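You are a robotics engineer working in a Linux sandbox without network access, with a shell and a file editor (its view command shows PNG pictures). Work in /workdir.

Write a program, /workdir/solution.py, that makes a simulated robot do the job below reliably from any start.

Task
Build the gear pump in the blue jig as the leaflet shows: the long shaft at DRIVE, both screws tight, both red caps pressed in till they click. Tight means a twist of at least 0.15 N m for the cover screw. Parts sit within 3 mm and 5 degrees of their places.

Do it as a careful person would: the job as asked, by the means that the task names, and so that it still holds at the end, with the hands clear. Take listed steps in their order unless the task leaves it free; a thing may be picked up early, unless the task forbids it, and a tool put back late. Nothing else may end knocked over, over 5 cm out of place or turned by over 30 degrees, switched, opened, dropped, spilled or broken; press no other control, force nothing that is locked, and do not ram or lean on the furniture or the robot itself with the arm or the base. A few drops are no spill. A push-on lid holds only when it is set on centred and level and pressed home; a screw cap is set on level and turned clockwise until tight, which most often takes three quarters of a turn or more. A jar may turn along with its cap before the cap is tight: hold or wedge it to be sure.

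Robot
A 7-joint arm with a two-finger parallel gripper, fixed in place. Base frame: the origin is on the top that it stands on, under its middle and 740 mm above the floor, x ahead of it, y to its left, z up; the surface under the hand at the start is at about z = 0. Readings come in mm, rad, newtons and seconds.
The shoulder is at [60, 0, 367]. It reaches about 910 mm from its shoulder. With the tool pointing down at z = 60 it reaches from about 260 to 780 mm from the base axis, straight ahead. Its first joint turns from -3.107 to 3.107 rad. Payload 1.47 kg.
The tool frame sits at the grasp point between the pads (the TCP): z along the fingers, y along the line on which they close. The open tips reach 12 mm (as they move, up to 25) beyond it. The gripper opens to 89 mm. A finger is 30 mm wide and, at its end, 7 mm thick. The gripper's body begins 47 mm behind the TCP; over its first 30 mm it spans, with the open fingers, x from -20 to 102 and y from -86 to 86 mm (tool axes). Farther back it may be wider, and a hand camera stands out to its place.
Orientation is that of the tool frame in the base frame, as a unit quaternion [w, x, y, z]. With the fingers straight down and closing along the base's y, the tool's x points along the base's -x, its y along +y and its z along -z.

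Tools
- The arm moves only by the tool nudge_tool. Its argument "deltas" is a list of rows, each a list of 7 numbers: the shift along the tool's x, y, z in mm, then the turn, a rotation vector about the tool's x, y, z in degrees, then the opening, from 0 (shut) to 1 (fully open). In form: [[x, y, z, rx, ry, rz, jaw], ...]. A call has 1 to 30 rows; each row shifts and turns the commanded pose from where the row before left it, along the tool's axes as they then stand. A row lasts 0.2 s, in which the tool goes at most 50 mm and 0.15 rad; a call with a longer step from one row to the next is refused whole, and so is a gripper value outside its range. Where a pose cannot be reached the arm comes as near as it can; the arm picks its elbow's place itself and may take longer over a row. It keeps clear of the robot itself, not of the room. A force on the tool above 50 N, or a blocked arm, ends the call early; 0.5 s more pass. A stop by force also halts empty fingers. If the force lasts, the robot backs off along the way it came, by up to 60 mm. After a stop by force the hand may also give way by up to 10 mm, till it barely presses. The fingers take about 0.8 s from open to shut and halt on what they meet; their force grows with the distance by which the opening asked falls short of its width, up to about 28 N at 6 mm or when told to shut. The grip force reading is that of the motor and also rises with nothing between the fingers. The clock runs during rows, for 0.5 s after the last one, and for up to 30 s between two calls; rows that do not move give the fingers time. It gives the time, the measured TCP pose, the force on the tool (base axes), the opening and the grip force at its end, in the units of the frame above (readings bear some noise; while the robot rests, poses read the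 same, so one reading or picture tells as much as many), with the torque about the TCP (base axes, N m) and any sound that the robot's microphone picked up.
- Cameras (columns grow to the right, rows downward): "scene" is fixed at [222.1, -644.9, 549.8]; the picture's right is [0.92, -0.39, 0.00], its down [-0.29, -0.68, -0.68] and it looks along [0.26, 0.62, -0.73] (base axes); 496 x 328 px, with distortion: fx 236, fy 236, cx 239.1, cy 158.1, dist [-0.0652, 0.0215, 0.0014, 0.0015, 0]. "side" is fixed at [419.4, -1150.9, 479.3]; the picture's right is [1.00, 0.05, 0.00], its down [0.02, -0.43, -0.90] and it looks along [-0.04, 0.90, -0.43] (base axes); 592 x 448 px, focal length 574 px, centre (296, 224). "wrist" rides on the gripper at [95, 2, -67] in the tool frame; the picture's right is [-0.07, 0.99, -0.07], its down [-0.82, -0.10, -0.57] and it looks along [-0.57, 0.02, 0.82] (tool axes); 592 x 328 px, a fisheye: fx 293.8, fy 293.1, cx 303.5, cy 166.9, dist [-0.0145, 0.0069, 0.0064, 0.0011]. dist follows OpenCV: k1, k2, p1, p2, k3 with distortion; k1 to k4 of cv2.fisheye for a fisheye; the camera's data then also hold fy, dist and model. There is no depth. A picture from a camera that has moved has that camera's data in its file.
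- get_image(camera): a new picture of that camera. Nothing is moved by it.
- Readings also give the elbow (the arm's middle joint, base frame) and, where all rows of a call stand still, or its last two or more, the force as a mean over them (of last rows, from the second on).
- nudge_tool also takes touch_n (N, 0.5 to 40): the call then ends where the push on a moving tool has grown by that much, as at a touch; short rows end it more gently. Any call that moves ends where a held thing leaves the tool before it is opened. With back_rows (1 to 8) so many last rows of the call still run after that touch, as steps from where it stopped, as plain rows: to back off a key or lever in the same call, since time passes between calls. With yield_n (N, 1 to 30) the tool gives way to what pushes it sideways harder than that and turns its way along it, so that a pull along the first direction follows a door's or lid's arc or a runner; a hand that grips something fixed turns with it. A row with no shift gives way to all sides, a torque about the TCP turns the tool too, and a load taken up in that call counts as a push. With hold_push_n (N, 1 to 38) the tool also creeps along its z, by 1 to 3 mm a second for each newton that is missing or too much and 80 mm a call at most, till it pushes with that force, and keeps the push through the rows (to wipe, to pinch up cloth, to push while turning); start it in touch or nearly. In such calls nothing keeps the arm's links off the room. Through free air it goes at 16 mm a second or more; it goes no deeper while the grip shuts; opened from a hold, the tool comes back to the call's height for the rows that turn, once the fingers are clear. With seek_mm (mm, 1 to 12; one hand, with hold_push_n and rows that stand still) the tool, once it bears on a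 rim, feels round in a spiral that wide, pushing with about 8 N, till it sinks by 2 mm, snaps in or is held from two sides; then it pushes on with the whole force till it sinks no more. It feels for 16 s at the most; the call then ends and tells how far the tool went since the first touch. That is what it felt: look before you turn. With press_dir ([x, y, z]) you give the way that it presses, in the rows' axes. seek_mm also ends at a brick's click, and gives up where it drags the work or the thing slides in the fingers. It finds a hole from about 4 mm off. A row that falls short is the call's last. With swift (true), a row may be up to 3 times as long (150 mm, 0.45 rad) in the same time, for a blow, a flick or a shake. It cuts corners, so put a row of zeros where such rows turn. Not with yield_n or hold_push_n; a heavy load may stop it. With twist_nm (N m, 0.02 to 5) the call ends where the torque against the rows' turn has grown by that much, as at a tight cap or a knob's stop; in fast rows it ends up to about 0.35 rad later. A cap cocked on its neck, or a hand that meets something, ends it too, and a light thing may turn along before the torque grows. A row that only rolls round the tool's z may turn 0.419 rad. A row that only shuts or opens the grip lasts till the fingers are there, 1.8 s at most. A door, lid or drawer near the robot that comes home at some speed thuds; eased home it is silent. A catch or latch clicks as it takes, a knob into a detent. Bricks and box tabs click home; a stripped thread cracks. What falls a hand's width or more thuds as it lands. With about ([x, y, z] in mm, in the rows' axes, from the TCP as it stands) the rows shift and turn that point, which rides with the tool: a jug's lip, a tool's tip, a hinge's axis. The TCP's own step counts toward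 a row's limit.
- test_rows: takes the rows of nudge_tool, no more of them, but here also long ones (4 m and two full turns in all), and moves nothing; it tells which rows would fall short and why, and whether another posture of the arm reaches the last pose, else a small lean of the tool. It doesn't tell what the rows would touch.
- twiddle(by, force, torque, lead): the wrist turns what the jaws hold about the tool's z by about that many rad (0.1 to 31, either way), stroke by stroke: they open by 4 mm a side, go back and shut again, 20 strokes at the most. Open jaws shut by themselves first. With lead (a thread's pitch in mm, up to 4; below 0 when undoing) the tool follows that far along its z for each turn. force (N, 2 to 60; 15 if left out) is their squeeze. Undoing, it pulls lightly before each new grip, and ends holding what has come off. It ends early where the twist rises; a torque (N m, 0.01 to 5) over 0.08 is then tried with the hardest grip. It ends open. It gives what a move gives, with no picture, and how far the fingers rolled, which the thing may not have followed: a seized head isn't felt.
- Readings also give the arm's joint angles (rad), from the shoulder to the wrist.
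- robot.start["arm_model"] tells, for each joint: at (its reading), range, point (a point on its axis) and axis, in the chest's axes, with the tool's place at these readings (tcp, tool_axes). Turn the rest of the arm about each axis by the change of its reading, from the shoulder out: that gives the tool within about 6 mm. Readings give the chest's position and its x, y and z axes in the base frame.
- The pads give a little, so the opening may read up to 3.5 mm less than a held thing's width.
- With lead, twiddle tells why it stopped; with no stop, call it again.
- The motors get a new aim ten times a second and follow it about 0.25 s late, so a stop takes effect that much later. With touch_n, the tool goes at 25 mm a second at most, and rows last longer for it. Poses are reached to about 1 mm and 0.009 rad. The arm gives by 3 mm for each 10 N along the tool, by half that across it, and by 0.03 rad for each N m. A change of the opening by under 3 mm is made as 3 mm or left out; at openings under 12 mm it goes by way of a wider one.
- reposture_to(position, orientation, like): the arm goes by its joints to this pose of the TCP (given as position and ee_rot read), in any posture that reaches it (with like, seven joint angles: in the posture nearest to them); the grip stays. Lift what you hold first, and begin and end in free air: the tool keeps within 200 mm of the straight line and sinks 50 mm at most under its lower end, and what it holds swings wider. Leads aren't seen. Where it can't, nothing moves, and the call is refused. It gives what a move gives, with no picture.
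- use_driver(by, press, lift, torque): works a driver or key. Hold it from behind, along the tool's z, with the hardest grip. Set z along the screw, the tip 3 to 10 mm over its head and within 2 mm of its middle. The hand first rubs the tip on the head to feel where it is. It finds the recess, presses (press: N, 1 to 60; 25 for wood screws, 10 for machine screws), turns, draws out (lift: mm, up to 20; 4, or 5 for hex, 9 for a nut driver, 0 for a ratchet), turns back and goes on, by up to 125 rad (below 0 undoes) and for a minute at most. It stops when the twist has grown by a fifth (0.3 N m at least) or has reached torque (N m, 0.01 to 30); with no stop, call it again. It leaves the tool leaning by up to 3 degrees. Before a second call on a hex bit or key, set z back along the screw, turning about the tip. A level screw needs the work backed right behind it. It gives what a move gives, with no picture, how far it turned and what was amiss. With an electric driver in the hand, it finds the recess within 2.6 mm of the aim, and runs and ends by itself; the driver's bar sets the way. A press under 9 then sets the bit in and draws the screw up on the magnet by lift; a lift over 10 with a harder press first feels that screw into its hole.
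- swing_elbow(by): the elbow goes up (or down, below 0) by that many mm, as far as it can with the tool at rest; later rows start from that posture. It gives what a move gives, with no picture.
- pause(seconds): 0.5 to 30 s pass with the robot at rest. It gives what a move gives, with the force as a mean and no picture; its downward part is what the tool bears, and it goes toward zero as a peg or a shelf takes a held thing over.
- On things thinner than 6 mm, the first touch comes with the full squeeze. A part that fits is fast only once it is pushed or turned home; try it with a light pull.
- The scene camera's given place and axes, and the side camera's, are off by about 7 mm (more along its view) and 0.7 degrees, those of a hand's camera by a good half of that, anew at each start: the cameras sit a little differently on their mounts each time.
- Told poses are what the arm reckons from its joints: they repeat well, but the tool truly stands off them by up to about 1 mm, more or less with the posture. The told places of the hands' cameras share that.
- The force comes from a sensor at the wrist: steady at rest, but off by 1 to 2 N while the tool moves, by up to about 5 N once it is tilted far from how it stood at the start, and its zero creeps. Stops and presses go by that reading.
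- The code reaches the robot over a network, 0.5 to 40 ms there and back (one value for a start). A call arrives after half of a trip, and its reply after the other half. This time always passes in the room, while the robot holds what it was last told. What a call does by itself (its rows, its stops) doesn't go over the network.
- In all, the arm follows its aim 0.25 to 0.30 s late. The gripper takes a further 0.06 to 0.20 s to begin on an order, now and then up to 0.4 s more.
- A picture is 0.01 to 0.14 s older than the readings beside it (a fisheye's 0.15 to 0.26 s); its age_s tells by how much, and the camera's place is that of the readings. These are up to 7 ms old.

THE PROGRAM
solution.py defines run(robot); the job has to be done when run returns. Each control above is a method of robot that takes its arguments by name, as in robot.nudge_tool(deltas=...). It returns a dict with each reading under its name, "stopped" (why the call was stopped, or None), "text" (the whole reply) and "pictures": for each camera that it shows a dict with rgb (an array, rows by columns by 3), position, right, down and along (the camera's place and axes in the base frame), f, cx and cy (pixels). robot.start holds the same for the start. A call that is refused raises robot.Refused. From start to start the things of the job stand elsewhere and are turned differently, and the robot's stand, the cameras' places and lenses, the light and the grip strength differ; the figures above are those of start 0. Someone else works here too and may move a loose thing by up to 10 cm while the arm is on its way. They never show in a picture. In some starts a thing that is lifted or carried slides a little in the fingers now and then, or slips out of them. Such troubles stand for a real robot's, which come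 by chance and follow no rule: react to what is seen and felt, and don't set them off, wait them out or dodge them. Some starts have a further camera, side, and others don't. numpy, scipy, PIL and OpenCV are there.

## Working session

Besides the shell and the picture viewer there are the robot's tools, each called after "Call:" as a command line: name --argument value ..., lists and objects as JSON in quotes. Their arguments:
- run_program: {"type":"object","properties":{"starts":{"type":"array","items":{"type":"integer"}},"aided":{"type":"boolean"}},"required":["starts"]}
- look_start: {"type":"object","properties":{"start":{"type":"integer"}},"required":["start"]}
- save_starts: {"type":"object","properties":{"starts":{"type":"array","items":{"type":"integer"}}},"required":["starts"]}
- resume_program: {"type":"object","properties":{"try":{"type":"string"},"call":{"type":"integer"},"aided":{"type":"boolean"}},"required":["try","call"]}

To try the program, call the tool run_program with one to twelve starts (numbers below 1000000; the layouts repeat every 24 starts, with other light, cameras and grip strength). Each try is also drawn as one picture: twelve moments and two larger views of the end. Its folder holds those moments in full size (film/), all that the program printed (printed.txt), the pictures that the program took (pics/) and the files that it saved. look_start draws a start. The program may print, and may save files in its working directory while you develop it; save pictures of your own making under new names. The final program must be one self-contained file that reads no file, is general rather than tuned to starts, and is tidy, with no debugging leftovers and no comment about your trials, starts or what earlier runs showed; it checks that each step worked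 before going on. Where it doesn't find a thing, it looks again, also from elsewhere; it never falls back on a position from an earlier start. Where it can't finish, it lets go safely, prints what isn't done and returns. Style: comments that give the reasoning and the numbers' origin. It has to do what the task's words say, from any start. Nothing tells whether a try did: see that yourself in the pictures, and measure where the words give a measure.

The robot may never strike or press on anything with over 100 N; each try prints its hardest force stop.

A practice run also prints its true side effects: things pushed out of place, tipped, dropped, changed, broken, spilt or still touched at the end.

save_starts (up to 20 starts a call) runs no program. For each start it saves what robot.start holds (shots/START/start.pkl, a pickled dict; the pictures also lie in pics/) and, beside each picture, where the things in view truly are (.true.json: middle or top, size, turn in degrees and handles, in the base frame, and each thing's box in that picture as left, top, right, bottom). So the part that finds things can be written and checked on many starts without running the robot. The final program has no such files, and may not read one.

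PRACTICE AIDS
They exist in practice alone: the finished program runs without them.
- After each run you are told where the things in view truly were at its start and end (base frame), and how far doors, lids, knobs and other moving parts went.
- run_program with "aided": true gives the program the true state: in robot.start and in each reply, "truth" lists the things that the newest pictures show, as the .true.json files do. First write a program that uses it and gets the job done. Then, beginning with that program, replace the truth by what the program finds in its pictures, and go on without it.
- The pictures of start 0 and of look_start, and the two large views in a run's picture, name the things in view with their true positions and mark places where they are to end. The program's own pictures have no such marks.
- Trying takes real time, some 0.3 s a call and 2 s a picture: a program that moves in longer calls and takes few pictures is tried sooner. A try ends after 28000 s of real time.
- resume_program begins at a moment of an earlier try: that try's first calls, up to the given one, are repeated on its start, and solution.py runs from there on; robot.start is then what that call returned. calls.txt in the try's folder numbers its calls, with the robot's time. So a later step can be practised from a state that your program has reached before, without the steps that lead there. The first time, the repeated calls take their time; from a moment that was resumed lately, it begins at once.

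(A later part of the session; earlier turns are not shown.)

```bash
cd /workdir && cat src/05_search.py src/06_bench.py
```

```text
# ---------------------------------------------------------------------------------------------
# Finding the leaflet and the parts
# ---------------------------------------------------------------------------------------------

LEAFLET = place(spin("x", 62), rectangle(-211, 211, 0, 297))        # an A3 sheet that leans back


def find_leaflet(views, table):
    """The leaflet's pose behind the jig: where an A3 outline is brighter inside than outside."""
    rim = np.vstack([stretch(a, b, 25) for a, b in zip(LEAFLET, np.roll(LEAFLET, -1, 0))])
    inward = np.cross(point(spin("x", 62), z=1), unit(rim[:, 3:]))
    best = table
    for steps, band in (((range(-300, 400, 14), range(70, 380, 10), range(-36, 37, 3)), 9),
                        ((range(-12, 13, 2), range(-9, 10), np.arange(-3, 3.1, 0.5)), 3)):
        x, y, yaw = combinations(*steps)
        poses = best @ shift(x, y, 0) @ spin("z", yaw)
        gain, count = 0, 0
        for view, chunk in itertools.product(views, np.array_split(np.arange(len(rim)), 18)):
            inner, outer = (view.project(place(poses, (rim[:, :3] + k * band * inward)[chunk])) for k in (1, -1))
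            red = np.ascontiguousarray(view.colour[..., 0])
            seen = view.shows(inner) & view.shows(outer)
            gain = gain + (np.clip((view.sample(red, inner) - view.sample(red, outer)) / 0.3, -1, 1) * seen).sum(1)
            count = count + seen.sum(1)
        # An outline that is mostly out of sight must not win on a few points.
        score = gain / (count + 20)
        best = poses[score.argmax()]
    return best, score.max()


class Plan:
    """A patch of the bench seen from straight above, merged from several views, at any height."""
    CELL = 1.5
    PAD = 50        # cells all round, so that a part near the border can be laid over the maps

    def __init__(self, views, frame, half_x, half_y):
        self.views, self.frame = views, frame
        self.xs, self.ys = (np.arange(-half, half, self.CELL) for half in (half_x, half_y))
        self.levels = {}

    def level(self, height):
        """Maps, 0 to 255, of the edges in eight directions and of the materials at that height."""
        height = 5 * round(height / 5)
        if height not in self.levels:
            frame = raised(self.frame, height)
            sums, total = defaultdict(int), 1e-4
            for view in self.views:
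                colour, *layers, seen = view.plan([view.colour, *view.materials.values()], frame, self.xs, self.ys)
                colour = np.dstack([colour, np.float32(0.3 / 255) * layers[list(view.materials).index("steel")]])
                x, y, z = point(inverse(frame), *view.eye)
                # Outlines keep their shape only when seen steeply, so those views count most.
                weight = (z * z / (z * z + (self.xs - x) ** 2 + (self.ys[:, None] - y) ** 2)) ** 4
                weight = (weight * cv2.erode(seen.astype(np.uint8), None)).astype(np.float32)
                dx, dy = (cv2.Sobel(colour, -1, *order, scale=0.25) for order in ((1, 0), (0, 1)))
                xx, xy, yy = ((a * b).mean(2) for a, b in ((dx, dx), (dx, dy), (dy, dy)))
                for name, layer in zip(view.materials, layers):
                    sums[name] += weight * layer
                for k in range(8):
                    across = (yy - xx) * np.cos(k * np.pi / 4).item() - 2 * xy * np.sin(k * np.pi / 4).item()
                    sums[k] += 255 * weight * cv2.dilate(np.maximum(across, 0) / (xx + yy + 0.1 ** 2), np.ones((2, 2)))
                total += weight
            self.levels[height] = {key: np.pad((image / total).astype(np.uint8), self.PAD) for key, image in sums.items()}
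        return self.levels[height]

    def match(self, points, keys):
        """For each cell, the mean of the named maps at these offsets from it."""
        total = np.zeros((len(self.ys), len(self.xs)), np.uint16)
        for (x, y, z), key in zip(points, keys):
            row, column = self.PAD + round(y / self.CELL), self.PAD + round(x / self.CELL)
            total += self.level(z)[key][row:row + len(self.ys), column:column + len(self.xs)]
        return total / np.float32(255 * len(points))

    def search(self, kind, tilt, free, count):
        """The likeliest poses of such a part at rest on the free cells, the best first."""
        rest = kind.resting(tilt)
        eye = point(inverse(rest), z=1000)
        edges = kind.edges(eye)
        edges = edges[apparent_lengths(edges, eye) > 0.7 * np.linalg.norm(edges[:, 3:], axis=1)]
        edges = edges[::1 + len(edges) // 120]
        yaws = kind.yaws(tilt)
        scores = np.zeros((len(yaws), *free.shape), np.uint8)
        for k, pose in enumerate(spin("z", yaws) @ rest):
            score = self.match(place(pose, edges[:, :3]), np.round(bearing(edges[:, 3:] @ pose[:3, :3].T) / 22.5) % 8)
            for name, points in kind.swatches(eye).items():
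                score *= ramp(self.match(place(pose, points), [name] * len(points)), 0, 0.7)
            scores[k] = 255 * score * free
        for _ in range(count):
            # At each of the best places, the three best ways round are passed on.
            _, row, column = np.unravel_index(scores.argmax(), scores.shape)
            top, left = max(row - 8, 0), max(column - 8, 0)
            near = scores[:, top:row + 9, left:column + 9]
            for _ in range(3):
                k, row, column = np.unravel_index(near.argmax(), near.shape)
                if near[k, row, column] > 30:
                    yield self.frame @ shift(self.xs[left + column], self.ys[top + row], 0) @ spin("z", yaws[k])
                near[np.abs(wrap(yaws - yaws[k])) < min(30, yaws[-1] / 4 + 1)] = 0
            near[:] = 0


class Sighting:
    """A part fitted to some views. Values: x, y, z and yaw from a spot on its support, and its tilt.

    What lies below the floor is hidden in a hole.
    """

    def __init__(self, views, kind, spot, tilt=0, floor=-np.inf, reaches=(4, 2.5, 1.5)):
        self.kind, self.spot, self.floor = kind, spot, floor
        # A lying gear may be propped on something or hang over an edge, so its tilt is left open.
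        spread = [3, 3, 0.1, 10, 2 if tilt and isinstance(kind, Gear) else 0.01]
        values, _ = fit_edges(views, self, [0, 0, 0, 0, tilt], spread, reaches)
        self.fitted = self.poses(values, views[0])[0]
        outline, colour, length = rate(views, self, self.fitted)
        self.quality = outline * colour
        # Each view is off by up to a millimetre, which the fit takes up as a false height.
        # So the part is slid along the line of sight, back onto its support.
        ray = sum(unit(point(self.fitted, z=kind.length / 2) - view.eye) for view in views) @ spot[:3, :3]
        self.spot = spot @ shift(*values[:3] - ray * values[2] / ray[2]) @ spin("z", values[3])
        self.tilt = values[4]
        self.pose = self.spot @ kind.resting(self.tilt)
        # Clutter alone reaches a quality of about 0.2; of two good fits the larger explains more.
        self.evidence = (self.quality - 0.2) * np.sqrt(length)

    def poses(self, values, view):
        return self.spot @ shift(*values[:3]) @ spin("z", values[3]) @ self.kind.resting(values[4]), view.pose

    def edges(self, pose, view):
        edges = self.kind.edges(point(inverse(pose), *view.eye))
        return edges[place(pose, edges[:, :3])[:, 2] > self.floor]

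    @property
    def middle(self):
        return point(self.pose, z=self.kind.length / 2)

    def overlaps(self, other):
        """No two parts can bring their axes within 8 mm, and no two gears their teeth within 24."""
        if isinstance(self.kind, Gear) and isinstance(other.kind, Gear):
            if np.linalg.norm((point(self.pose, z=21) - point(other.pose, z=21))[:2]) < 22:
                return True
        mine, theirs = (place(s.pose, block((0, 0), (0, 0), (4, s.kind.length - 4), 4))[:, :2] for s in (self, other))
        return np.linalg.norm(mine[:, None] - theirs, axis=2).min() < (7 if self.kind is SCREW else 10)


def rate(views, model, pose):
    """How much of the part's outline and of its colour the views bear out, and the length of outline seen."""
    found, length, fits = 0, 1e-9, {}
    for view in views:
        eye = point(inverse(pose), *view.eye)
        edges = model.edges(pose, view)
        pixels, normals = view.trace(pose, edges)
        lengths = apparent_lengths(edges, eye) * view.shows(pixels)
        found, length = found + lengths @ view.support(pixels, normals), length + lengths.sum()
        for name, points in model.kind.swatches(eye).items():
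            pixels = view.project(place(pose, points))
            fits.setdefault(name, []).extend(view.sample(view.materials[name], pixels)[view.shows(pixels)] / 255)
    colour = np.prod([ramp(sum(values) / (len(values) + 1), 0.15, 0.6) for values in fits.values()])
    return found / length, colour, length / len(views)


def nearest_views(views, target, count=3):
    """The views from nearest by that show the target, without those from much farther off."""
    showing = [view for view in views if view.shows(view.project(target + circle(0, 0, 0, 8, 6))).mean() > 0.4]
    showing.sort(key=lambda view: np.linalg.norm(view.eye - target))
    return [view for view in showing[:count]
            if np.linalg.norm(view.eye - target) < 1.3 * np.linalg.norm(showing[0].eye - target)]


# ---------------------------------------------------------------------------------------------
# What is known about the bench
# ---------------------------------------------------------------------------------------------

# The plainest come first: what has been recognised is blanked for the rest. The two gears can be
# taken for each other, so they are decided together.
SEARCH_ORDER = [(KEY,), (COVER,), (HOUSING,), (END_PLATE,), (CAP,), (BUSH,), (SCREW,), (DRIVE_GEAR, IDLER_GEAR),
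                (DOWEL,)]


def grown(corners, margin):
    return corners + margin * sum(unit(corners - np.roll(corners, way, 0)) for way in (-1, 1))


class Part:
    def __init__(self, kind):
        self.kind = kind
        self.seen = None        # its last Sighting, while it lies loose
        self.seat = None        # its pose in the pump's frame, once it is in the pump
        self.where = None       # where its middle was last seen, put down or lost
        self.tries = 0
        self.doubted = False

    def is_near(self, centre):
        return self.where is not None and np.linalg.norm((self.where - centre)[:2]) < 60


class Bench:
    def __init__(self, jig, leaflet):
        self.jig = self.pump = jig
        self.leaflet = leaflet
        kinds = [END_PLATE, HOUSING, COVER, DRIVE_GEAR, IDLER_GEAR] + 2 * [BUSH, DOWEL, SCREW, CAP] + [KEY]
        self.parts = [Part(kind) for kind in kinds]
        self.key = self.parts[-1]
        self.misses = []        # sightings at which the jaws shut on nothing

    @property
    def top(self):
        """A frame on the bench top, under the jig."""
        return raised(self.jig, -JIG_THICKNESS)

    def frame_of(self, kind):
        """The frame in which such a part's seat is given."""
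        return self.jig if kind is KEY else self.pump

    def fixtures(self):
        return [place(self.jig, corners) for corners in [JIG_OUTLINE, *JIG_STOPS, *RACKS, KEY_HOLDER]]

    def ledges(self):
        """Level tops onto which a part may fall, each as a frame and its half sizes."""
        tops = [(self.jig, corners) for corners in [JIG_OUTLINE, *RACKS, KEY_HOLDER]]
        slab = self.top_slab()
        if slab:
            tops.append((self.pump @ slab.seat, Slab.OUTLINE + [0, 0, slab.kind.length]))
        return [(frame @ shift(*corners.mean(0)), *(np.ptp(corners, axis=0)[:2] / 2 + 30)) for frame, corners in tops]

    def ledge_edges(self):
        """The outlines of those things, and of the holes in them."""
        rims = [sides(corners * [1, 1, 0] + [0, 0, height], 0, 5) for corners in self.fixtures()
                for height in (corners[0, 2] - 0.5, self.top[2, 3])]
        rims += [loop(place(self.jig, circle(x, y, top, kind.sections[0, 2] + 0.5, 12)))
                 for kind, holes in RACK_HOLES.items() for x, y, _, top in holes]
        slab = self.top_slab()
        if slab:
            pose, marks = self.pump @ slab.seat, slab.kind.rims
            rims += [np.c_[place(pose, marks[:, :3]), marks[:, 3:] @ pose[:3, :3].T]]
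            rims += [sides(place(pose, Slab.OUTLINE + [0, 0, height]), 0, 5) for height in (0, slab.kind.length)]
        return np.vstack(rims)

    def holes(self, kind):
        """Where such a part may stand in a hole, each as its spot and the height of the hole's mouth."""
        holes = [(self.jig, hole) for hole in RACK_HOLES.get(kind, [])]
        if kind is CAP and self.top_slab() and self.top_slab().kind is COVER:
            taken = [part.seat[1, 3] for part in self.parts if part.kind is CAP and part.seat is not None]
            holes += [(self.pump, (x, y, 45.3, 52)) for x, y in PORTS if not np.isclose(y, taken).any()]
        return [(frame @ shift(x, y, bottom), frame[2, 3] + top) for frame, (x, y, bottom, top) in holes]

    def part_obstacles(self, parts):
        return [points for part in parts if part.seen or part.seat is not None
                for points in part.kind.obstacles(part.seen.pose if part.seen else self.pump @ part.seat)]

    def room(self, without=None):
        # The leaflet is a flight of steps up its slope; its prop reaches 195 mm back.
        leaflet = [place(self.leaflet, rectangle(-214, 214, y, 195, min(268, (y + 9) * np.tan(np.radians(62)))))
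                   for y in range(-3, 140, 6)]
        parts = self.part_obstacles([part for part in self.parts if part is not without])
        if not (without and without.kind is KEY):       # the key is tall, so its place is shunned even unseen
            parts.append(place(self.jig, KEY_HANDLE))
        lost = [part.kind.length for part in self.parts if not part.seen and part.seat is None and part is not without]
        return HeightMap(self.top[2, 3], STAND + self.fixtures() + leaflet + parts,
                         unseen=self.jig[2, 3] + max(lost, default=-np.inf))

    def prepare(self, view):
        """Blanks the leaflet, whose drawings look like parts, and learns the colours."""
        view.blank(place(self.leaflet, LEAFLET * 1.03 - [0, 4, 0]))
        points = place(self.top, block((-330, 480), (-215, 260), (0.5, 0.5), 10))
        view.learn_materials(points[self.room().above(points, 8) > 0])
        return view

    def top_slab(self):
        return max((part for part in self.parts if part.seat is not None and isinstance(part.kind, Slab)),
                   key=lambda part: part.seat[2, 3], default=None)

    def find_pump(self, views):
        """The pump can shift by a millimetre in the jig. Tells whether its top was made out."""
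        slab = self.top_slab()
        seen = Sighting(views, slab.kind, self.pump @ slab.seat, reaches=(6, 3, 1.5))
        pump = seen.fitted @ inverse(slab.seat)
        found = seen.quality > 0.4 and np.abs(untwist(inverse(self.jig) @ pump)).max() < 4
        if found:
            self.pump = raised(pump, self.jig[2, 3] - pump[2, 3])
        return found

    def recognise(self, views, parts, frame, half_x, half_y):
        """Looks for these loose parts in a patch of the bench. Those that are not there count as lost."""
        for part in parts:
            part.seen = None
        views = [view.copy() for view in views]
        for view in views if frame[2, 3] > self.top[2, 3] + 1 else []:
            view.strike_out(self.ledge_edges())     # a bright corner looks much like a dowel
        rest = [view.copy() for view in views]
        for view, corners in itertools.product(rest, self.fixtures()):
            for drop in np.arange(0, corners[0, 2] - frame[2, 3] - 0.5, 3):
                view.blank(grown(corners, 1.5) - [0, 0, drop])
        plan = Plan(rest, frame, half_x, half_y)
        for kinds in SEARCH_ORDER:
            wanted = [part for part in parts if part.kind in kinds]
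            if not wanted:
                continue
            for view, points in itertools.product(rest, self.part_obstacles(self.parts)):
                if points[:, 2].max() > frame[2, 3] + 1:
                    view.cover(np.maximum(points, [-np.inf, -np.inf, frame[2, 3]]), 2)
            for view, points in itertools.product(views, self.part_obstacles([self.key])):
                view.cover(points, 2)       # it may hide what stands in the racks
            options = {kind: self.sightings(kind, views, plan) for kind in {part.kind for part in wanted}}
            choices = [choice for choice in itertools.product(*[options[part.kind] + [None] for part in wanted])
                       if not any(a and b and a.overlaps(b) for a, b in itertools.combinations(choice, 2))]
            best = max(choices, key=lambda choice: sum(seen.evidence for seen in choice if seen))
            for part, seen in zip(wanted, best):
                part.seen, part.where = seen, seen.middle if seen else part.where

    def recognise_on_ledges(self, views, part):
        found, where = [], part.where
        for patch in self.ledges():
            self.recognise(views, [part], *patch)
            found += filter(None, [part.seen])
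        part.seen = max(found, key=lambda seen: seen.evidence, default=None)
        part.where = part.seen.middle if part.seen else where

    def sightings(self, kind, views, plan):
        """Whatever looks like this kind of part, on the bench top or in its rack."""
        x, y = np.meshgrid(plan.xs, plan.ys)
        free = np.abs(self.room().above(place(plan.frame, np.stack([x, y, 0 * x], -1)), 2, OVERHANG)) < 1
        guesses = [(False, spot, tilt, -np.inf) for tilt in kind.rests for spot in plan.search(kind, tilt, free, 3)]
        for spot, mouth in self.holes(kind):
            if (np.abs(point(inverse(plan.frame) @ spot)[:2]) < [plan.xs[-1], plan.ys[-1]]).all():
                guesses += [(True, spot @ spin("z", yaw), 0, mouth) for yaw in kind.yaws(0)[::2]]
        found = []
        for racked, spot, tilt, floor in guesses:
            middle = point(spot @ kind.resting(tilt), z=kind.length / 2)
            near = [view.tinted(kind.material) for view in nearest_views(views if racked else plan.views, middle)]
            if near:
                # The key leans in its holder, by up to 5 mm at the handle.
                found.append(Sighting(near, kind, spot, tilt, floor, (12, 7) * (kind is KEY) + (4, 2.5, 1.5)))
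                # A chance match is unlikely in one given hole, but the bench's bright edge is like a lying dowel.
                found[-1].evidence += 1 if racked else -0.7 * (kind is DOWEL and middle[2] < self.jig[2, 3])
        return [seen for seen in found if seen.evidence > 1.3
                and sum(miss.kind is kind and np.linalg.norm(miss.middle - seen.middle) < 4 for miss in self.misses) < 2
                and not any(part.seen and part.seen.overlaps(seen) for part in self.parts)]
```

```bash
cd /workdir && cat src/07_looking.py
```

```text
# ---------------------------------------------------------------------------------------------
# Looking around
# ---------------------------------------------------------------------------------------------

class Eye:
    """Takes the wrist camera to where it can see, and keeps the bench up to date."""

    def __init__(self, arm):
        self.arm = arm
        self.mount = np.eye(4)      # the camera's true pose in the frame of its told one
        self.bench = None
        self.shut_view = View(arm.robot.start["pictures"]["wrist"])     # the last one with shut jaws
        self.camera = inverse(arm.pose) @ self.shut_view.told

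    def picture(self):
        self.arm.run([self.arm.row()])      # a picture is up to 0.26 s old, so the arm must have been still
        picture = self.arm.robot.get_image(camera="wrist")["pictures"]["wrist"]
        view = View(picture, self.mount, (self.arm.pose, self.arm.width))
        if self.arm.width < 1:
            self.shut_view = view.copy()
        return self.bench.prepare(view) if self.bench else view

    def aims(self, target, distance, turn=0, lean=-15, roll=0, angle=22):
        """Tool poses that show the target, and how far each is from the one asked for.

        The turn counts from the heading toward the shoulder, which keeps the last joint mid-range.
        The target is seen at that angle from the tool's z; the fingertips come into view at 46.
        """
        turns, leans, rolls, extra = combinations(range(-180, 180, 30), range(-24, 37, 12), (-15, 0, 15),
                                                  (0, 25, 50, 80, 120, 170))
        ray = point(spin("y", -angle), z=1)
        poses = (shift(*target) @ facing(bearing(self.arm.chain.shoulder - target) + turn + turns)
                 @ spin("x", roll + rolls) @ spin("y", -lean - leans)
                 @ shift(*(-point(self.camera) - ray * (distance + extra)[:, None]).T))
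        return poses, np.abs(turns) / 40 + np.abs(leans) / 9 + np.abs(rolls) / 9 + extra / 30

    def visit(self, room, poses, costs):
        """A picture from the cheapest of the poses that the arm can take, or None."""
        order = np.argsort(costs)
        high = place(poses, finger_points(0))[..., 2].min(1) > room.unseen + Arm.MARGIN
        order = order[(np.isfinite(costs) & high & self.arm.within_reach(poses))[order]]
        for k in order[:600]:
            if self.arm.headroom(room, poses[k], 0) > Arm.MARGIN and self.arm.posture_for(room, poses[k]) is not None:
                try:
                    self.arm.travel(room, poses[k], 0)
                    return self.picture()
                except NoWay:
                    continue
        return None

    def look(self, room, target, *aim):
        return self.visit(room, *self.aims(target, *aim))

    def find_jig(self):
        """The jig's rough pose, and a picture of it from high above."""
        unknown = HeightMap(268, STAND)     # so far, anything may be as tall as the leaflet
        patches = [patch for picture in self.arm.robot.start["pictures"].values() for patch in blue_patches(View(picture))]
        targets = [point(pose) for _, pose in sorted(patches, key=lambda patch: patch[0])[:3]]
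        targets += [point(spin("z", angle), 450) for angle in (0, -45, 45, -90, 90)]
        for target in targets:
            view = self.look(unknown, target, 400, 0, -20)
            for misfit, pose in blue_patches(view) if view else []:
                marks = [mark_yellowness(view, pose @ spin("z", yaw)) for yaw in (0, 180)]
                if misfit < 0.45 and abs(marks[0] - marks[1]) > 0.4:
                    return pose @ spin("z", 180 * np.argmax(marks)), view
        raise CannotFinish("the jig was not found")

    def set_up(self):
        """Finds the jig, the leaflet and the parts."""
        self.bench, self.mount = None, np.eye(4)
        jig, view = self.find_jig()
        views = [view]
        for x in (0, 200, -200):
            views += filter(None, [self.look(HeightMap(268, STAND), point(jig, x, 130), 420, 0, -25)])
            leaflet, score = find_leaflet(views, raised(jig, -JIG_THICKNESS))
            if score > 0.3:
                break
        else:
            raise CannotFinish("the leaflet was not found, so the arm cannot keep clear of it")
        # The jig's height is still open by a centimetre, and no part stands higher than 68 mm.
        room = HeightMap(80, Bench(raised(jig, 8), leaflet @ shift(0, -15, 8)).room().obstacles)
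        aims = ((210, 100, -10, 0, 24), (230, 40, -32, 0, 16), (210, 0, -15, 12, 22), (210, -40, 8, 0, 26),
                (210, -110, -15, 0, 20))
        close = list(filter(None, [self.look(room, point(jig), *aim) for aim in aims]))
        jig = self.calibrate(close, JigModel([]), raised(jig, np.array([-7, 0, 7])), (20, 14, 10))
        self.bench = Bench(jig, self.place_leaflet(views + close, jig))
        height = self.feel_jig(jig)
        # The jig alone leaves its yaw open by a degree. The racks, seen from all over the bench, settle it.
        swept = self.sweep(*self.area, 0)
        jig = self.calibrate(close + swept, JigModel(RACKS, height), [jig], ())
        self.bench = Bench(jig, self.place_leaflet(views + close, jig))
        self.bench.recognise(swept, self.bench.parts, *self.area)

    def feel_jig(self, jig):
        """The height of the jig's top by touch. The pictures confuse it with the camera's own by up to 3 mm."""
        arm, room = self.arm, self.bench.room()
        tool = Planner(arm, room).touch(point(jig))
        arm.travel(room, raised(tool, 80), 0)
        arm.move(raised(tool, 15), step=20)
        touched = arm.feel(raised(tool, -7), step=3)
        error = arm.height - tool[2, 3]
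        arm.move(raised(tool, 80))
        if not touched or abs(error) > 5:
            raise Setback("the jig was not felt where it was seen")
        return jig[2, 3] + error

    def calibrate(self, views, model, guesses, reaches):
        """Returns the jig's pose and notes the camera's mount."""
        fits = [fit_edges(views, model, np.r_[point(jig), heading_of(jig), untwist(self.mount)],
                          [20, 20, 10, 5, 4, 4, 4, 0.6, 0.6, 0.6], reaches + (7, 4, 3, 2, 1.5)) for jig in guesses]
        values, share = max(fits, key=lambda fit: fit[1])
        if share < 0.65:        # a true fit finds nine tenths of the edges, a false one about half
            raise Setback("the pictures of the jig do not agree")
        self.mount = twist(values[4:])
        return model.poses(values, views[0])[0]

    def place_leaflet(self, views, jig):
        for view in views:
            view.pose = view.told @ self.mount
        return find_leaflet(views, raised(jig, -JIG_THICKNESS))[0]

    @property
    def area(self):
        """The patch of the bench that is searched for parts: its frame and its half sizes."""
        return self.bench.top @ shift(70, 0, 0), 420, 290

    def shown(self, room, cameras, cells):
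        """Which cells of the bench each camera pose would show steeply, with room for a whole part."""
        clear = cv2.erode(self.shut_view.clear, np.ones((45, 45)))
        shown = np.zeros((len(cameras), len(cells)), bool)
        for good, camera in zip(shown, cameras):
            rays = point(camera) - cells
            good[:] = (unit(rays)[:, 2] > 0.83) & (np.linalg.norm(rays, axis=1) < 400)
            good[good] = View.sample(clear, self.shut_view.project(cells[good], camera), cv2.INTER_NEAREST) > 0
            good[good] = ~room.hides(cells[good], point(camera))
        return shown

    def sweep(self, frame, half_x, half_y, turn):
        """Pictures of a patch of the bench, each from where it adds the most that has not been seen."""
        room = self.bench.room()
        safe = HeightMap(room.table + 70, room.obstacles)       # parts may stand anywhere
        cells = place(frame, block((-half_x + 25, half_x - 25), (-half_y + 25, half_y - 25), (8, 8), 22))
        cells = cells[room.above(cells, 5, OVERHANG) > 0]
        poses, costs = [], []
        for target in place(frame, block((-half_x + 70, half_x - 70), (-half_y + 70, half_y - 70), (0, 0), 70)):
            turns, leans = combinations(range(-180, 180, 45), (-28, -14, 0))
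            hands = facing(bearing(self.arm.chain.shoulder - target) + turn + turns, leans)
            poses.append(shift(*target) @ hands @ shift(*-point(self.camera) - point(spin("y", -28), z=285)))
            costs.append(np.abs(turns) / 300)
        poses, costs = np.concatenate(poses), np.concatenate(costs)
        shown = self.shown(room, poses @ self.camera, cells)
        views, unseen = [], np.ones(len(cells), bool)
        for _ in range(16):
            gains = shown[:, unseen].sum(1)
            way = np.linalg.norm(point(poses) - point(self.arm.pose), axis=1) / 500
            view = self.visit(safe, poses, np.where(gains > 3, costs + way - np.log(gains + 1), np.inf))
            if view is None:
                break
            views.append(view)
            unseen &= ~self.shown(room, (self.arm.pose @ self.camera)[None], cells)[0]
        return views

    def loose_parts(self):
        return [part for part in self.bench.parts if part.seat is None]

    def survey(self, turn):
        """Finds all the loose parts anew."""
        self.bench.recognise(self.sweep(*self.area, turn), self.loose_parts(), *self.area)

    def lost_parts(self):
        return [part for part in self.loose_parts() if not part.seen]

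    def search_near(self, centre, views):
        """Looks for lost parts round a point: on the bench top, and on whatever they may have fallen onto."""
        bench, half = self.bench, 170
        frame = shift(*centre[:2], bench.top[2, 3])
        missed = [part for part in self.lost_parts() if part.is_near(centre)]
        for part in missed:
            part.where = None
        views = views + self.sweep(frame, half, half, 0)
        bench.recognise(views, self.lost_parts(), frame, half, half)
        for part in self.lost_parts():
            if part.kind in [other.kind for other in missed]:
                bench.recognise_on_ledges(views, part)

    def find(self, kind):
        """A loose part of this kind, just seen from close by, as are its neighbours."""
        bench, turns = self.bench, [0, 70, -70]
        holes = [point(spot, z=kind.length / 2) for spot, _ in bench.holes(kind)]
        parts = [part for part in self.loose_parts() if part.kind is kind]
        for _ in range(14):
            known = [part for part in parts if part.where is not None]
            if not known:
                if holes:
                    parts[0].where = holes.pop()
                elif turns:
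                    self.survey(turns.pop(0))
                continue
            # Of two alike, one on the pump goes first, then one that stands, unless it has already given trouble.
            target = min(known, key=lambda part: part.tries // 3 - 2 * part.is_near(point(bench.pump))
                         + 0.5 * bool(part.seen and part.seen.tilt > 20)
                         + np.linalg.norm(part.where - point(self.arm.pose)) / 3000)
            target.tries += 1
            centre = target.where
            near = [part for part in self.loose_parts() if part.is_near(centre)]
            views = self.close_views(centre + [0, 0, 5], bench.room(target))
            if not views:
                target.seen = target.where = None
                continue
            levels = defaultdict(list)
            for part in near:
                levels[round(part.seen.spot[2, 3] - bench.top[2, 3]) if part.seen and part.seen.floor == -np.inf else 0].append(part)
            for level, group in levels.items():
                bench.recognise(views, group, shift(*centre[:2], bench.top[2, 3] + level), 100, 100)
            found = [part for part in near if part.kind is kind and part.seen and np.linalg.norm(part.where - centre) < 25]
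            if any(not part.seen for part in near):
                self.search_near(centre, views)
            if found:
                return min(found, key=lambda part: np.linalg.norm(part.where - centre))
        raise CannotFinish(f"no {kind.name} was found")

    def inspect(self, part):
        """Looks down on the pump, notes how it now lies and tells whether the part shows in its seat."""
        bench, slab = self.bench, self.bench.top_slab()
        top = point(bench.pump @ slab.seat, z=slab.kind.length)
        turn = np.clip(wrap(heading_of(self.arm.pose) - bearing(self.arm.chain.shoulder - top)), -60, 60)
        view = self.look(bench.room(), top, 165, turn, -18)
        if not view:
            raise Setback("the camera cannot get over the pump")
        if not bench.find_pump([view]):
            if part is slab:
                return False
            raise Setback("the pump cannot be made out")
        if part is slab or part.kind in (DOWEL, SCREW):     # those two are better felt than seen
            return True
        spots = bench.pump @ shift(*point(part.seat)) @ spin("z", part.kind.yaws(0))
        seen = max((Sighting([view.tinted(part.kind.material)], part.kind, spot, 0, top[2] - 2, (2, 1.5)) for spot in spots),
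                   key=lambda seen: seen.quality)
        part.seat = shift(*point(part.seat)) @ spin("z", heading_of(inverse(bench.pump) @ seen.pose))
        return seen.quality > 0.25

    def close_views(self, target, room):
        """Two pictures from close by, some 35 degrees apart, so that heights show too."""
        views, turn = [], self.arm.favour
        for roll in (-17, 17):
            poses, costs = self.aims(target, 175, turn, -15, roll)
            eyes = point(poses @ self.camera)
            costs += 5 * room.hides(target + circle(0, 0, 2, 9, 6), eyes[:, None]).mean(1)
            for view in views:
                apart = np.degrees(np.arccos(np.clip(unit(eyes - target) @ unit(view.eye - target), -1, 1)))
                costs += np.maximum(0, 28 - apart) / 4
            views += filter(None, [self.visit(self.bench.room(), poses, costs)])
            turn = heading_of(self.arm.pose) - bearing(self.arm.chain.shoulder - target)
        return views
```

```bash
cd /workdir && cat src/08_grips.py
```

```text
# ---------------------------------------------------------------------------------------------
# Choosing grips
# ---------------------------------------------------------------------------------------------
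# A grip is the tool's pose in the part's frame. Costs are rough marks for risk; only their order
# matters.

LEANS = (-92, 38)       # beyond these the wrist or the camera comes down onto the bench
RELEASE = 7             # the jaws let go by opening this much wider than the part

Hold = namedtuple("Hold", "width grips costs fit_to_insert")
# Short is how far above its goal a part may be let go; step is the one whose seat the goal is, if any.
Goals = namedtuple("Goals", "poses costs short step")
Move = namedtuple("Move", "pose grip width opening goal short step")


def lean_of(pose):
    return np.degrees(np.arctan2(-pose[..., 2, 0], -pose[..., 2, 2]))


def on_pad(grips, width, points, rim=-1.0):
    """Which points of the part lie within the fingers' outline, grown by the rim. Pads are inset by 1 mm."""
    local = place(inverse(grips), points)
    depth = tip_reach(width) - local[..., 2]
    return (np.abs(local[..., 0]) < 15 + min(rim, 2.5 * rim)) & (depth > -rim) & (depth < 35)


def slab_holds(kind):
    """Across the width, with the fingers' lowest corner at a height above the underside."""
    along, lean, height = combinations((0, 8, -8, 15, -15, 22, -22, 29, -29), range(-49, 36, 7), (1.5, 4, 8, 12))
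    grips = (shift(along, 0, height + 15 * np.abs(np.sin(np.radians(lean)))) @ facing(0, lean)
             @ shift(0, 0, -tip_reach(54)))
    flank = block((-36, 36), (0, 0), (1, kind.length - 1), 2)
    touched = on_pad(grips, 54, flank)
    count = touched.sum(1) + 1e-9
    costs = 80 / count + np.abs(touched @ flank[:, 0] / count) / 6 + (height < 2)
    return [Hold(54, grips[count > 20], costs[count > 20], True)]


@functools.lru_cache
def flank_holds(kind, lying):
    """Across a round section, at any angle to the axis. A standing part is taken no lower than at its widest."""
    holds = []
    lowest = 0 if lying else kind.sections[:, 2].argmax()
    for low, high, radius in kind.sections[:1] if kind is KEY else kind.sections[lowest:]:
        anchors = np.arange(high - 7, low + 5, -12) if high - low > 20 else [(low + high) / 2]
        widest = 154 if lying else 49
        anchor, lean, aside, depth = combinations(anchors, range(-widest, widest + 1, 7), range(-12, 13, 2), range(-3, 12))
        width = 2 * radius
        grips = shift(0, 0, anchor) @ facing(0, lean) @ shift(-aside, 0, depth - tip_reach(width))
        # The pads must reach past the widest line: by 1.5 mm, or on a gear to the next teeth. More is better.
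        line = block((0, 0), (0, 0), (low + 0.7, high - 0.7), 0.5)
        covered = np.array([on_pad(grips, width, line + [past, 0, 0]) & on_pad(grips, width, line - [past, 0, 0])
                            for past in (5 if radius > 12 else 1.5) + np.arange(4)])
        touched, contact = covered[0], covered.mean((0, 2)) * (high - low - 1.4) + 1e-9
        good = (place(inverse(grips), kind.skin)[..., 2] > -35).all(1)      # clear of the gripper's body
        for start, end, wider in kind.sections[kind.sections[:, 2] > radius]:
            out = np.sqrt(wider ** 2 - radius ** 2)
            good &= ~on_pad(grips, width, block((-out, out), (0, 0), (start, end), 3), 1 + wider / 6).any(1)
        off_centre = np.abs((place(inverse(grips), line)[..., 0] * touched).sum(1)) / (touched.sum(1) + 1e-9)
        firm = good & (touched.mean(1) * (high - low - 1.4) > 4.4)
        holds.append(Hold(width, grips[firm], (14 / contact + off_centre / 10)[firm], high == kind.length or kind is KEY))
        # A pinch with the pads' corners is enough to bring a light part to where it lies better.
        pinched = on_pad(grips, width, line).mean(1) * (high - low - 1.4)
        slight = good & ~firm & (pinched > 2)
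        if lying and kind in (DOWEL, SCREW, CAP):
            holds.append(Hold(width, grips[slight], 6 + 14 / pinched[slight], False))
    return holds


def end_holds(kind, tilt):
    """A part that lies flat, by its two ends. The pads must come down to within a millimetre of its axis."""
    lean, aside, depth = combinations(range(-63, 36, 7), range(-13, 14), range(10))
    level = shift(0, 0, kind.length / 2) @ spin("y", -tilt)
    grips = level @ facing([[90], [-90]], lean) @ shift(-aside, 0, depth - tip_reach(kind.length))
    good = on_pad(grips, kind.length, level[:3, 2] + [[0, 0, 0], [0, 0, kind.length]]).all(-1)
    costs = 2 + 3 / (depth + 0.5) + 4 / (15 - np.abs(aside))
    return [Hold(kind.length, grips[good], np.tile(costs, (2, 1))[good], False)]


def handle_holds():
    """The standing key, its handle in the middle of the pads. Far from the shoulder the hand has to lean."""
    lean = np.arange(-24, 25, 2)
    return [Hold(18, shift(0, 0, Key.HANDLE) @ facing(90, lean) @ shift(0, 0, -5), np.abs(lean) / 10, True)]


def holds_for(kind, tilt):
    if isinstance(kind, Slab):
        return slab_holds(kind)
    if kind is KEY:
        return flank_holds(kind, True) if tilt > 20 else handle_holds()
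    return flank_holds(kind, tilt > 20) + (end_holds(kind, tilt) if abs(tilt - 90) < 8 else [])


class Planner:
    """Finds poses for the hand that clear the room and that the arm can take."""
    PLAYS = {5: 0, 3.5: 0.5, 2.5: 1.5, 1.6: 3.5}    # room on either side of a finger, and its cost

    def __init__(self, arm, room):
        self.arm, self.room = arm, room
        # Fingers keep 1.5 mm over things, but only 0.7 over the bench top, which they can feel for.
        # Under the stand's plate the hand needs room to lift a little.
        self.low = HeightMap(room.table - 0.8, room.obstacles, under=OVERHANG - 13)
        self.reached = {}

    def awkwardness(self, tools):
        shoulder = self.arm.chain.shoulder
        turn = wrap(heading_of(tools) - bearing(shoulder - point(tools)) - self.arm.favour)
        lean = lean_of(tools)
        wrist = point(tools, z=-WRIST_LENGTH) - shoulder
        cramp = np.maximum(0, 260 - np.linalg.norm(wrist[..., :2], axis=-1))
        strain = np.maximum(0, np.linalg.norm(wrist, axis=-1) + 15 - WRIST_REACH)
        # Within 25 mm and 30 degrees of a grip that failed, a pose is shunned; after two failures it is barred.
        snagged = sum((np.linalg.norm(point(tools) - point(snag), axis=-1) < 25)
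                      * ramp((tools * snag)[..., :3, :3].sum((-2, -1)), 2.73, 2.95) for snag in self.arm.snags)
        allowed = (lean > LEANS[0]) & (lean < LEANS[1]) & (snagged < 1.5) & self.arm.within_reach(tools)
        costs = np.abs(turn) / 150 + np.abs(lean) / 30 + cramp / 60 + strain / 15 + 3 * snagged
        return np.where(allowed, costs, np.inf)

    def reaches(self, tool, roughly=False):
        """Whether the arm can work there. To save time a no also holds for poses close by, and roughly so does a yes."""
        key = tuple(np.round(np.r_[point(tool) / 40, tool[:3, :3].ravel() * 20]))
        if key not in self.reached or (self.reached[key] and not roughly):
            self.reached[key] = self.arm.posture_for(self.room, tool, Arm.LIFT) is not None
        return self.reached[key]

    def finger_room(self, tools, opening, play):
        return self.low.headroom(place(tools, finger_points(opening)), play) - 1.5

    def body_room(self, tools, opening, play=5):
        return self.room.above(place(tools, body_points(opening)), play + 3, self.low.under).min(-1) - play - 1

    def picks(self, seen, goals):
        """Ways to take the part that clear the room, the best first: (number, pose, grip, width, opening)."""
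        kind, tilt = seen.kind, tilt_of(seen.pose)
        holds = holds_for(kind, tilt)
        poses = [seen.pose]
        if kind.reversible and tilt > 20:
            poses.append(seen.pose @ shift(0, 0, kind.length) @ spin("x", 180))
        families, rows = [], []
        for pose, (number, hold) in itertools.product(poses, enumerate(holds)):
            if 20 < tilt < 160:
                # A round flank can also be taken with the hand tipped sideways, away from something tall.
                sideways = (0, 11, -11) if hold.width < 19 else (0,)
                rolls = bearing(-pose[2, :3]) + sum(combinations((0, 180), sideways))
            else:
                rolls = range(0, 360, 180 if isinstance(kind, (Slab, Key)) else 9)
            for roll in rolls if hold.fit_to_insert or not goals.step else []:
                tools = pose @ spin("z", roll) @ hold.grips
                lean = lean_of(goals.poses[0] @ spin("z", roll) @ hold.grips)
                tipped = np.abs(tools[:, 2, 1])
                costs = hold.costs + 1.2 * self.awkwardness(tools) + np.abs(lean) / 60 + 12 * tipped
                usable = np.isfinite(costs) & (tipped < 0.2) & (lean > LEANS[0]) & (lean < LEANS[1])
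                tips = rectangle(-15, 15, -hold.width / 2 - 8, hold.width / 2 + 8, tip_reach(hold.width))
                usable = np.flatnonzero(usable & (self.low.headroom(place(tools, tips), 1.6) > 1.4))
                for play, extra in self.PLAYS.items():
                    rows.append(np.float32([costs[usable] + extra, np.full(len(usable), len(families)), usable]).T)
                    families.append((pose, roll, number, play))
        rows = np.vstack(rows)
        rows = rows[np.argsort(rows[:, 0])[:150000], 1:].astype(int)
        for first in range(0, len(rows), 800):
            chunk = rows[first:first + 800]
            found = {}
            for family in np.unique(chunk[:, 0]):
                pose, roll, number, play = families[family]
                width = holds[number].width
                opening = max(width + 2 * play, 12.5)       # narrower openings go by way of wider ones
                ranks = np.flatnonzero(chunk[:, 0] == family)
                grips = spin("z", roll) @ holds[number].grips[chunk[ranks, 1]]
                for room in (lambda tools: self.finger_room(tools, opening, play),
                             lambda tools: self.finger_room(tools, width, play),
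                             lambda tools: self.body_room(tools, opening, play)):
                    clear = room(pose @ grips) >= 0
                    ranks, grips = ranks[clear], grips[clear]
                # Only on the idler, whose teeth must mesh, does it matter from which side it is taken.
                side = roll % Gear.period if kind is IDLER_GEAR else 0
                found.update({rank: ((number, chunk[rank, 1], side), pose, grip, width, opening)
                              for rank, grip in zip(ranks, grips)})
            yield from (found[rank] for rank in sorted(found))

    def placing(self, grip, width, goals):
        """The best of the goals for this grip and how far above it the fingers must stop, or None."""
        tools = goals.poses @ grip
        costs = goals.costs + self.awkwardness(tools)
        usable = np.flatnonzero(np.isfinite(costs))
        usable = usable[self.finger_room(tools[usable], width, 1.6) >= -goals.short]
        options = []
        for play, extra in self.PLAYS.items() if len(usable) else []:
            short = -np.min([np.zeros(len(usable)), self.body_room(tools[usable], width + RELEASE, play)]
                            + [self.finger_room(tools[usable], width + wider, play) for wider in (0, RELEASE)], 0)
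            options += [(costs[k] + extra + gap / 4, k, gap) for k, gap in zip(usable, short) if gap <= goals.short]
        return next(((goals.poses[k], gap) for _, k, gap in sorted(options) if self.reaches(raised(tools[k], gap))), None)

    def move(self, seen, goals):
        """The best way to take the part and bring it to one of the goals, or None."""
        hopeless = set()
        for number, pose, grip, width, opening in self.picks(seen, goals):
            if number not in hopeless and self.reaches(pose @ grip, roughly=True):
                placing = self.placing(grip, width, goals)
                if not placing:
                    hopeless.add(number)
                elif self.reaches(pose @ grip):
                    return Move(pose, grip, width, opening, *placing, goals.step)
        return None

    def touch(self, target):
        """A pose in which the shut fingertips rest on the target point."""
        heading, aside = combinations(range(0, 360, 10), (0, 4, -4, 8, -8))
        tools = shift(*target) @ facing(heading) @ shift(aside, 0, -tip_reach(0))
        options = [(self.awkwardness(tools[k]) + abs(aside[k]) / 4 + extra, k) for play, extra in self.PLAYS.items()
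                   for k in np.flatnonzero((self.finger_room(tools, 0, play) > -2) & (self.body_room(tools, 0) > 0))]
        for _, k in sorted(options):
            if self.reaches(tools[k]):
                return tools[k]
        raise NoWay("the fingers cannot get at the part")

    def stroke(self, head, grip, width):
        """The widest clockwise stroke of the key in a screw's head: the key's first yaw, and the angle."""
        yaws = np.arange(0, 360, 15)
        handiest = yaws[np.argsort(self.awkwardness(shift(*head) @ spin("z", yaws) @ grip))[:13]]
        for angle, middle in itertools.product((240, 180, 120, 60), handiest):
            first = middle + angle / 2 + 15
            tools = shift(*head) @ spin("z", first - np.arange(-10, angle + 41, 10)) @ grip
            posture = self.arm.posture_for(self.room, tools[0], 40) if self.body_room(tools, width).min() > 5 else None
            for tool in tools if posture is not None else []:
                posture, there = self.arm.chain.follow(tool, posture, 6)
                if not there[0] or self.room.headroom(self.arm.chain.forearm_points(posture), 0)[0] < 10:
                    posture = None
                    break
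            if posture is not None:
                return first, angle
        raise NoWay("there is no room to turn the screw")

    def handiness(self, spots, frame):
        """A mark for places on the bench: room for the fingers and the hand, at an easy distance from the shoulder."""
        distance = np.linalg.norm(spots[..., :2] - self.arm.chain.shoulder[:2], axis=-1)
        merit = -np.maximum(0, np.abs(distance - 430) - 70) / 4 - np.maximum(0, distance - WRIST_REACH)
        # The bench ends 225 mm before the jig, and round parts roll.
        merit -= 3 * np.maximum(0, -130 - (spots - point(frame)) @ frame[:3, 1])
        return merit + sum(np.minimum(self.room.space(spots, frame[2, 3] + height), enough)
                           for height, enough in ((1, 75), (90, 100)))

    def free_spots(self, frame, count=3):
        """The handiest places near the jig."""
        spots = place(frame, block((-260, 420), (-170, 170), (0, 0), 10))
        merit = self.handiness(spots, frame) - np.linalg.norm(spots - point(frame), axis=1) / 30
        for _ in range(count):
            best = spots[merit.argmax()]
            merit[np.linalg.norm(spots - best, axis=1) < 70] = -np.inf
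            yield best

    def rake(self, seen, frame):
        """A stroke of the shut fingers' corner that shoves the part to a handier place: its first and last pose.

        In plan the part is taken as a rod that drags on its two ends, and the corner as a 14 mm disc.
        """
        kind = seen.kind
        if isinstance(kind, Slab):
            rod, radius = [[-19, 0, 0], [19, 0, 0]], 27
        else:
            rod, radius = [[0, 0, 5], [0, 0, kind.length - 5]], kind.sections[:, 2].mean()
        rod = place(seen.pose, rod) * [1, 1, 0] + [0, 0, seen.spot[2, 3] + 1.2]
        way, aside = combinations(heading_of(frame) + np.arange(0, 360, 10), np.linspace(-1, 1, 9) * (np.linalg.norm(rod[1] - rod[0]) / 2 + 2))
        run_up = np.linalg.norm(rod[1] - rod[0]) / 2 + radius + 25
        paths = place(shift(*rod.mean(0)) @ spin("z", way) @ shift(0, aside, 0), block((-run_up, 80), (0, 0), (0, 0), 3))
        rods = self.shoved(rod, radius, paths)
        gains = (self.handiness(rods, frame) - self.handiness(rod, frame)).mean(-1)
        moved = np.abs(rods - rod).max((2, 3)) > 0.01
        middles = rods[:, :, :1] + np.linspace(0, 1, 5)[:, None] * (rods[:, :, 1:] - rods[:, :, :1])
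        unhindered = self.low.headroom(middles, round(radius - 2)) > 0
        crowded = Planner(self.arm, HeightMap(self.room.table, self.room.obstacles + kind.obstacles(seen.pose)))
        options = []
        promising = np.argsort(-(gains * np.cumprod(unhindered | ~moved, 1)).max(1))[:90]
        # The fingers land as close before the part as they can.
        before = np.maximum(0, moved[promising].argmax(1)[:, None] - [2, 4, 7])
        for turn, lean, tip in itertools.product(range(-108, 109, 18), (-12, -25, -40, -55, 15, 30), (0, 17, -17, 32, -32, 45, -45)):
            hand = (spin("z", bearing(self.arm.chain.shoulder - rod[0]) + turn) @ spin("x", tip) @ facing(0, lean)
                    @ shift(-15 * np.sign(lean), 0, -tip_reach(0)))
            hand = raised(hand, -place(hand, finger_points(0))[:, 2].min())
            tools = shift(*np.moveaxis(paths[promising[:, None], before], -1, 0)) @ hand
            lands = self.arm.within_reach(tools)
            lands[lands] = crowded.finger_room(tools[lands], 0, 2.5) > 0
            lands[lands] = self.body_room(tools[lands], 0, 2.5) > 0
            for rank in np.flatnonzero(lands.any(1))[:12]:
                k, first = promising[rank], before[rank, lands[rank].argmax()]
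                tools = shift(*paths[k, first:].T) @ hand
                clear = (self.finger_room(tools, 0, 2.5) > 0) & (self.body_room(tools, 0, 2.5) > 0)
                won = gains[k, first:] * np.cumprod(clear & self.arm.within_reach(tools) & (unhindered | ~moved)[k, first:])
                if won.max() > 2:
                    options.append((3 * self.awkwardness(tools[0]) + abs(tip) / 3 - won.max(), tools[0], tools[won.argmax()]))
        for cost, start, stop in sorted(options, key=lambda option: option[0]):
            if np.isfinite(cost) and self.reaches(start) and self.reaches(stop):
                return start, stop
        raise NoWay("the fingers can neither take the part nor shove it")

    def shoved(self, rod, radius, paths):
        """Where the rod's two ends get to, step by step, as the fingers' corner goes along each path."""
        rods, length, history = np.tile(rod, (len(paths), 1, 1)), np.linalg.norm(rod[1] - rod[0]), []
        ahead, around = unit(paths[:, -1] - paths[:, 0]), circle(0, 0, 0, 2, 4)
        for fingers in np.swapaxes(paths, 0, 1):
            share = np.clip(((fingers - rods[:, 0]) * (rods[:, 1] - rods[:, 0])).sum(1) / (length ** 2 + 1e-9), 0, 1)
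            weights = np.c_[1 - share, share][..., None]
            gap = (weights * rods).sum(1) - fingers
            # Within 37 degrees of head-on, the rod sticks to the fingers instead of glancing off.
            way = np.where((unit(gap) * ahead).sum(1, keepdims=True) > 0.8, ahead, unit(gap))
            push = way * np.maximum(0, radius + 7 - np.linalg.norm(gap, axis=1, keepdims=True))
            rods = rods + weights / (weights ** 2).sum(1, keepdims=True) * push[:, None]
            rods = rods.mean(1, keepdims=True) + unit(rods - rods[:, ::-1]) * length / 2
            # An end that meets a wall slides along it.
            space = self.room.space(rods[:, :, None] + around, rod[0, 2])
            rods = rods + unit(space @ around) * np.clip(radius - space.mean(2, keepdims=True), 0, 1.5)
            history.append(rods)
        return np.stack(history, 1)
```

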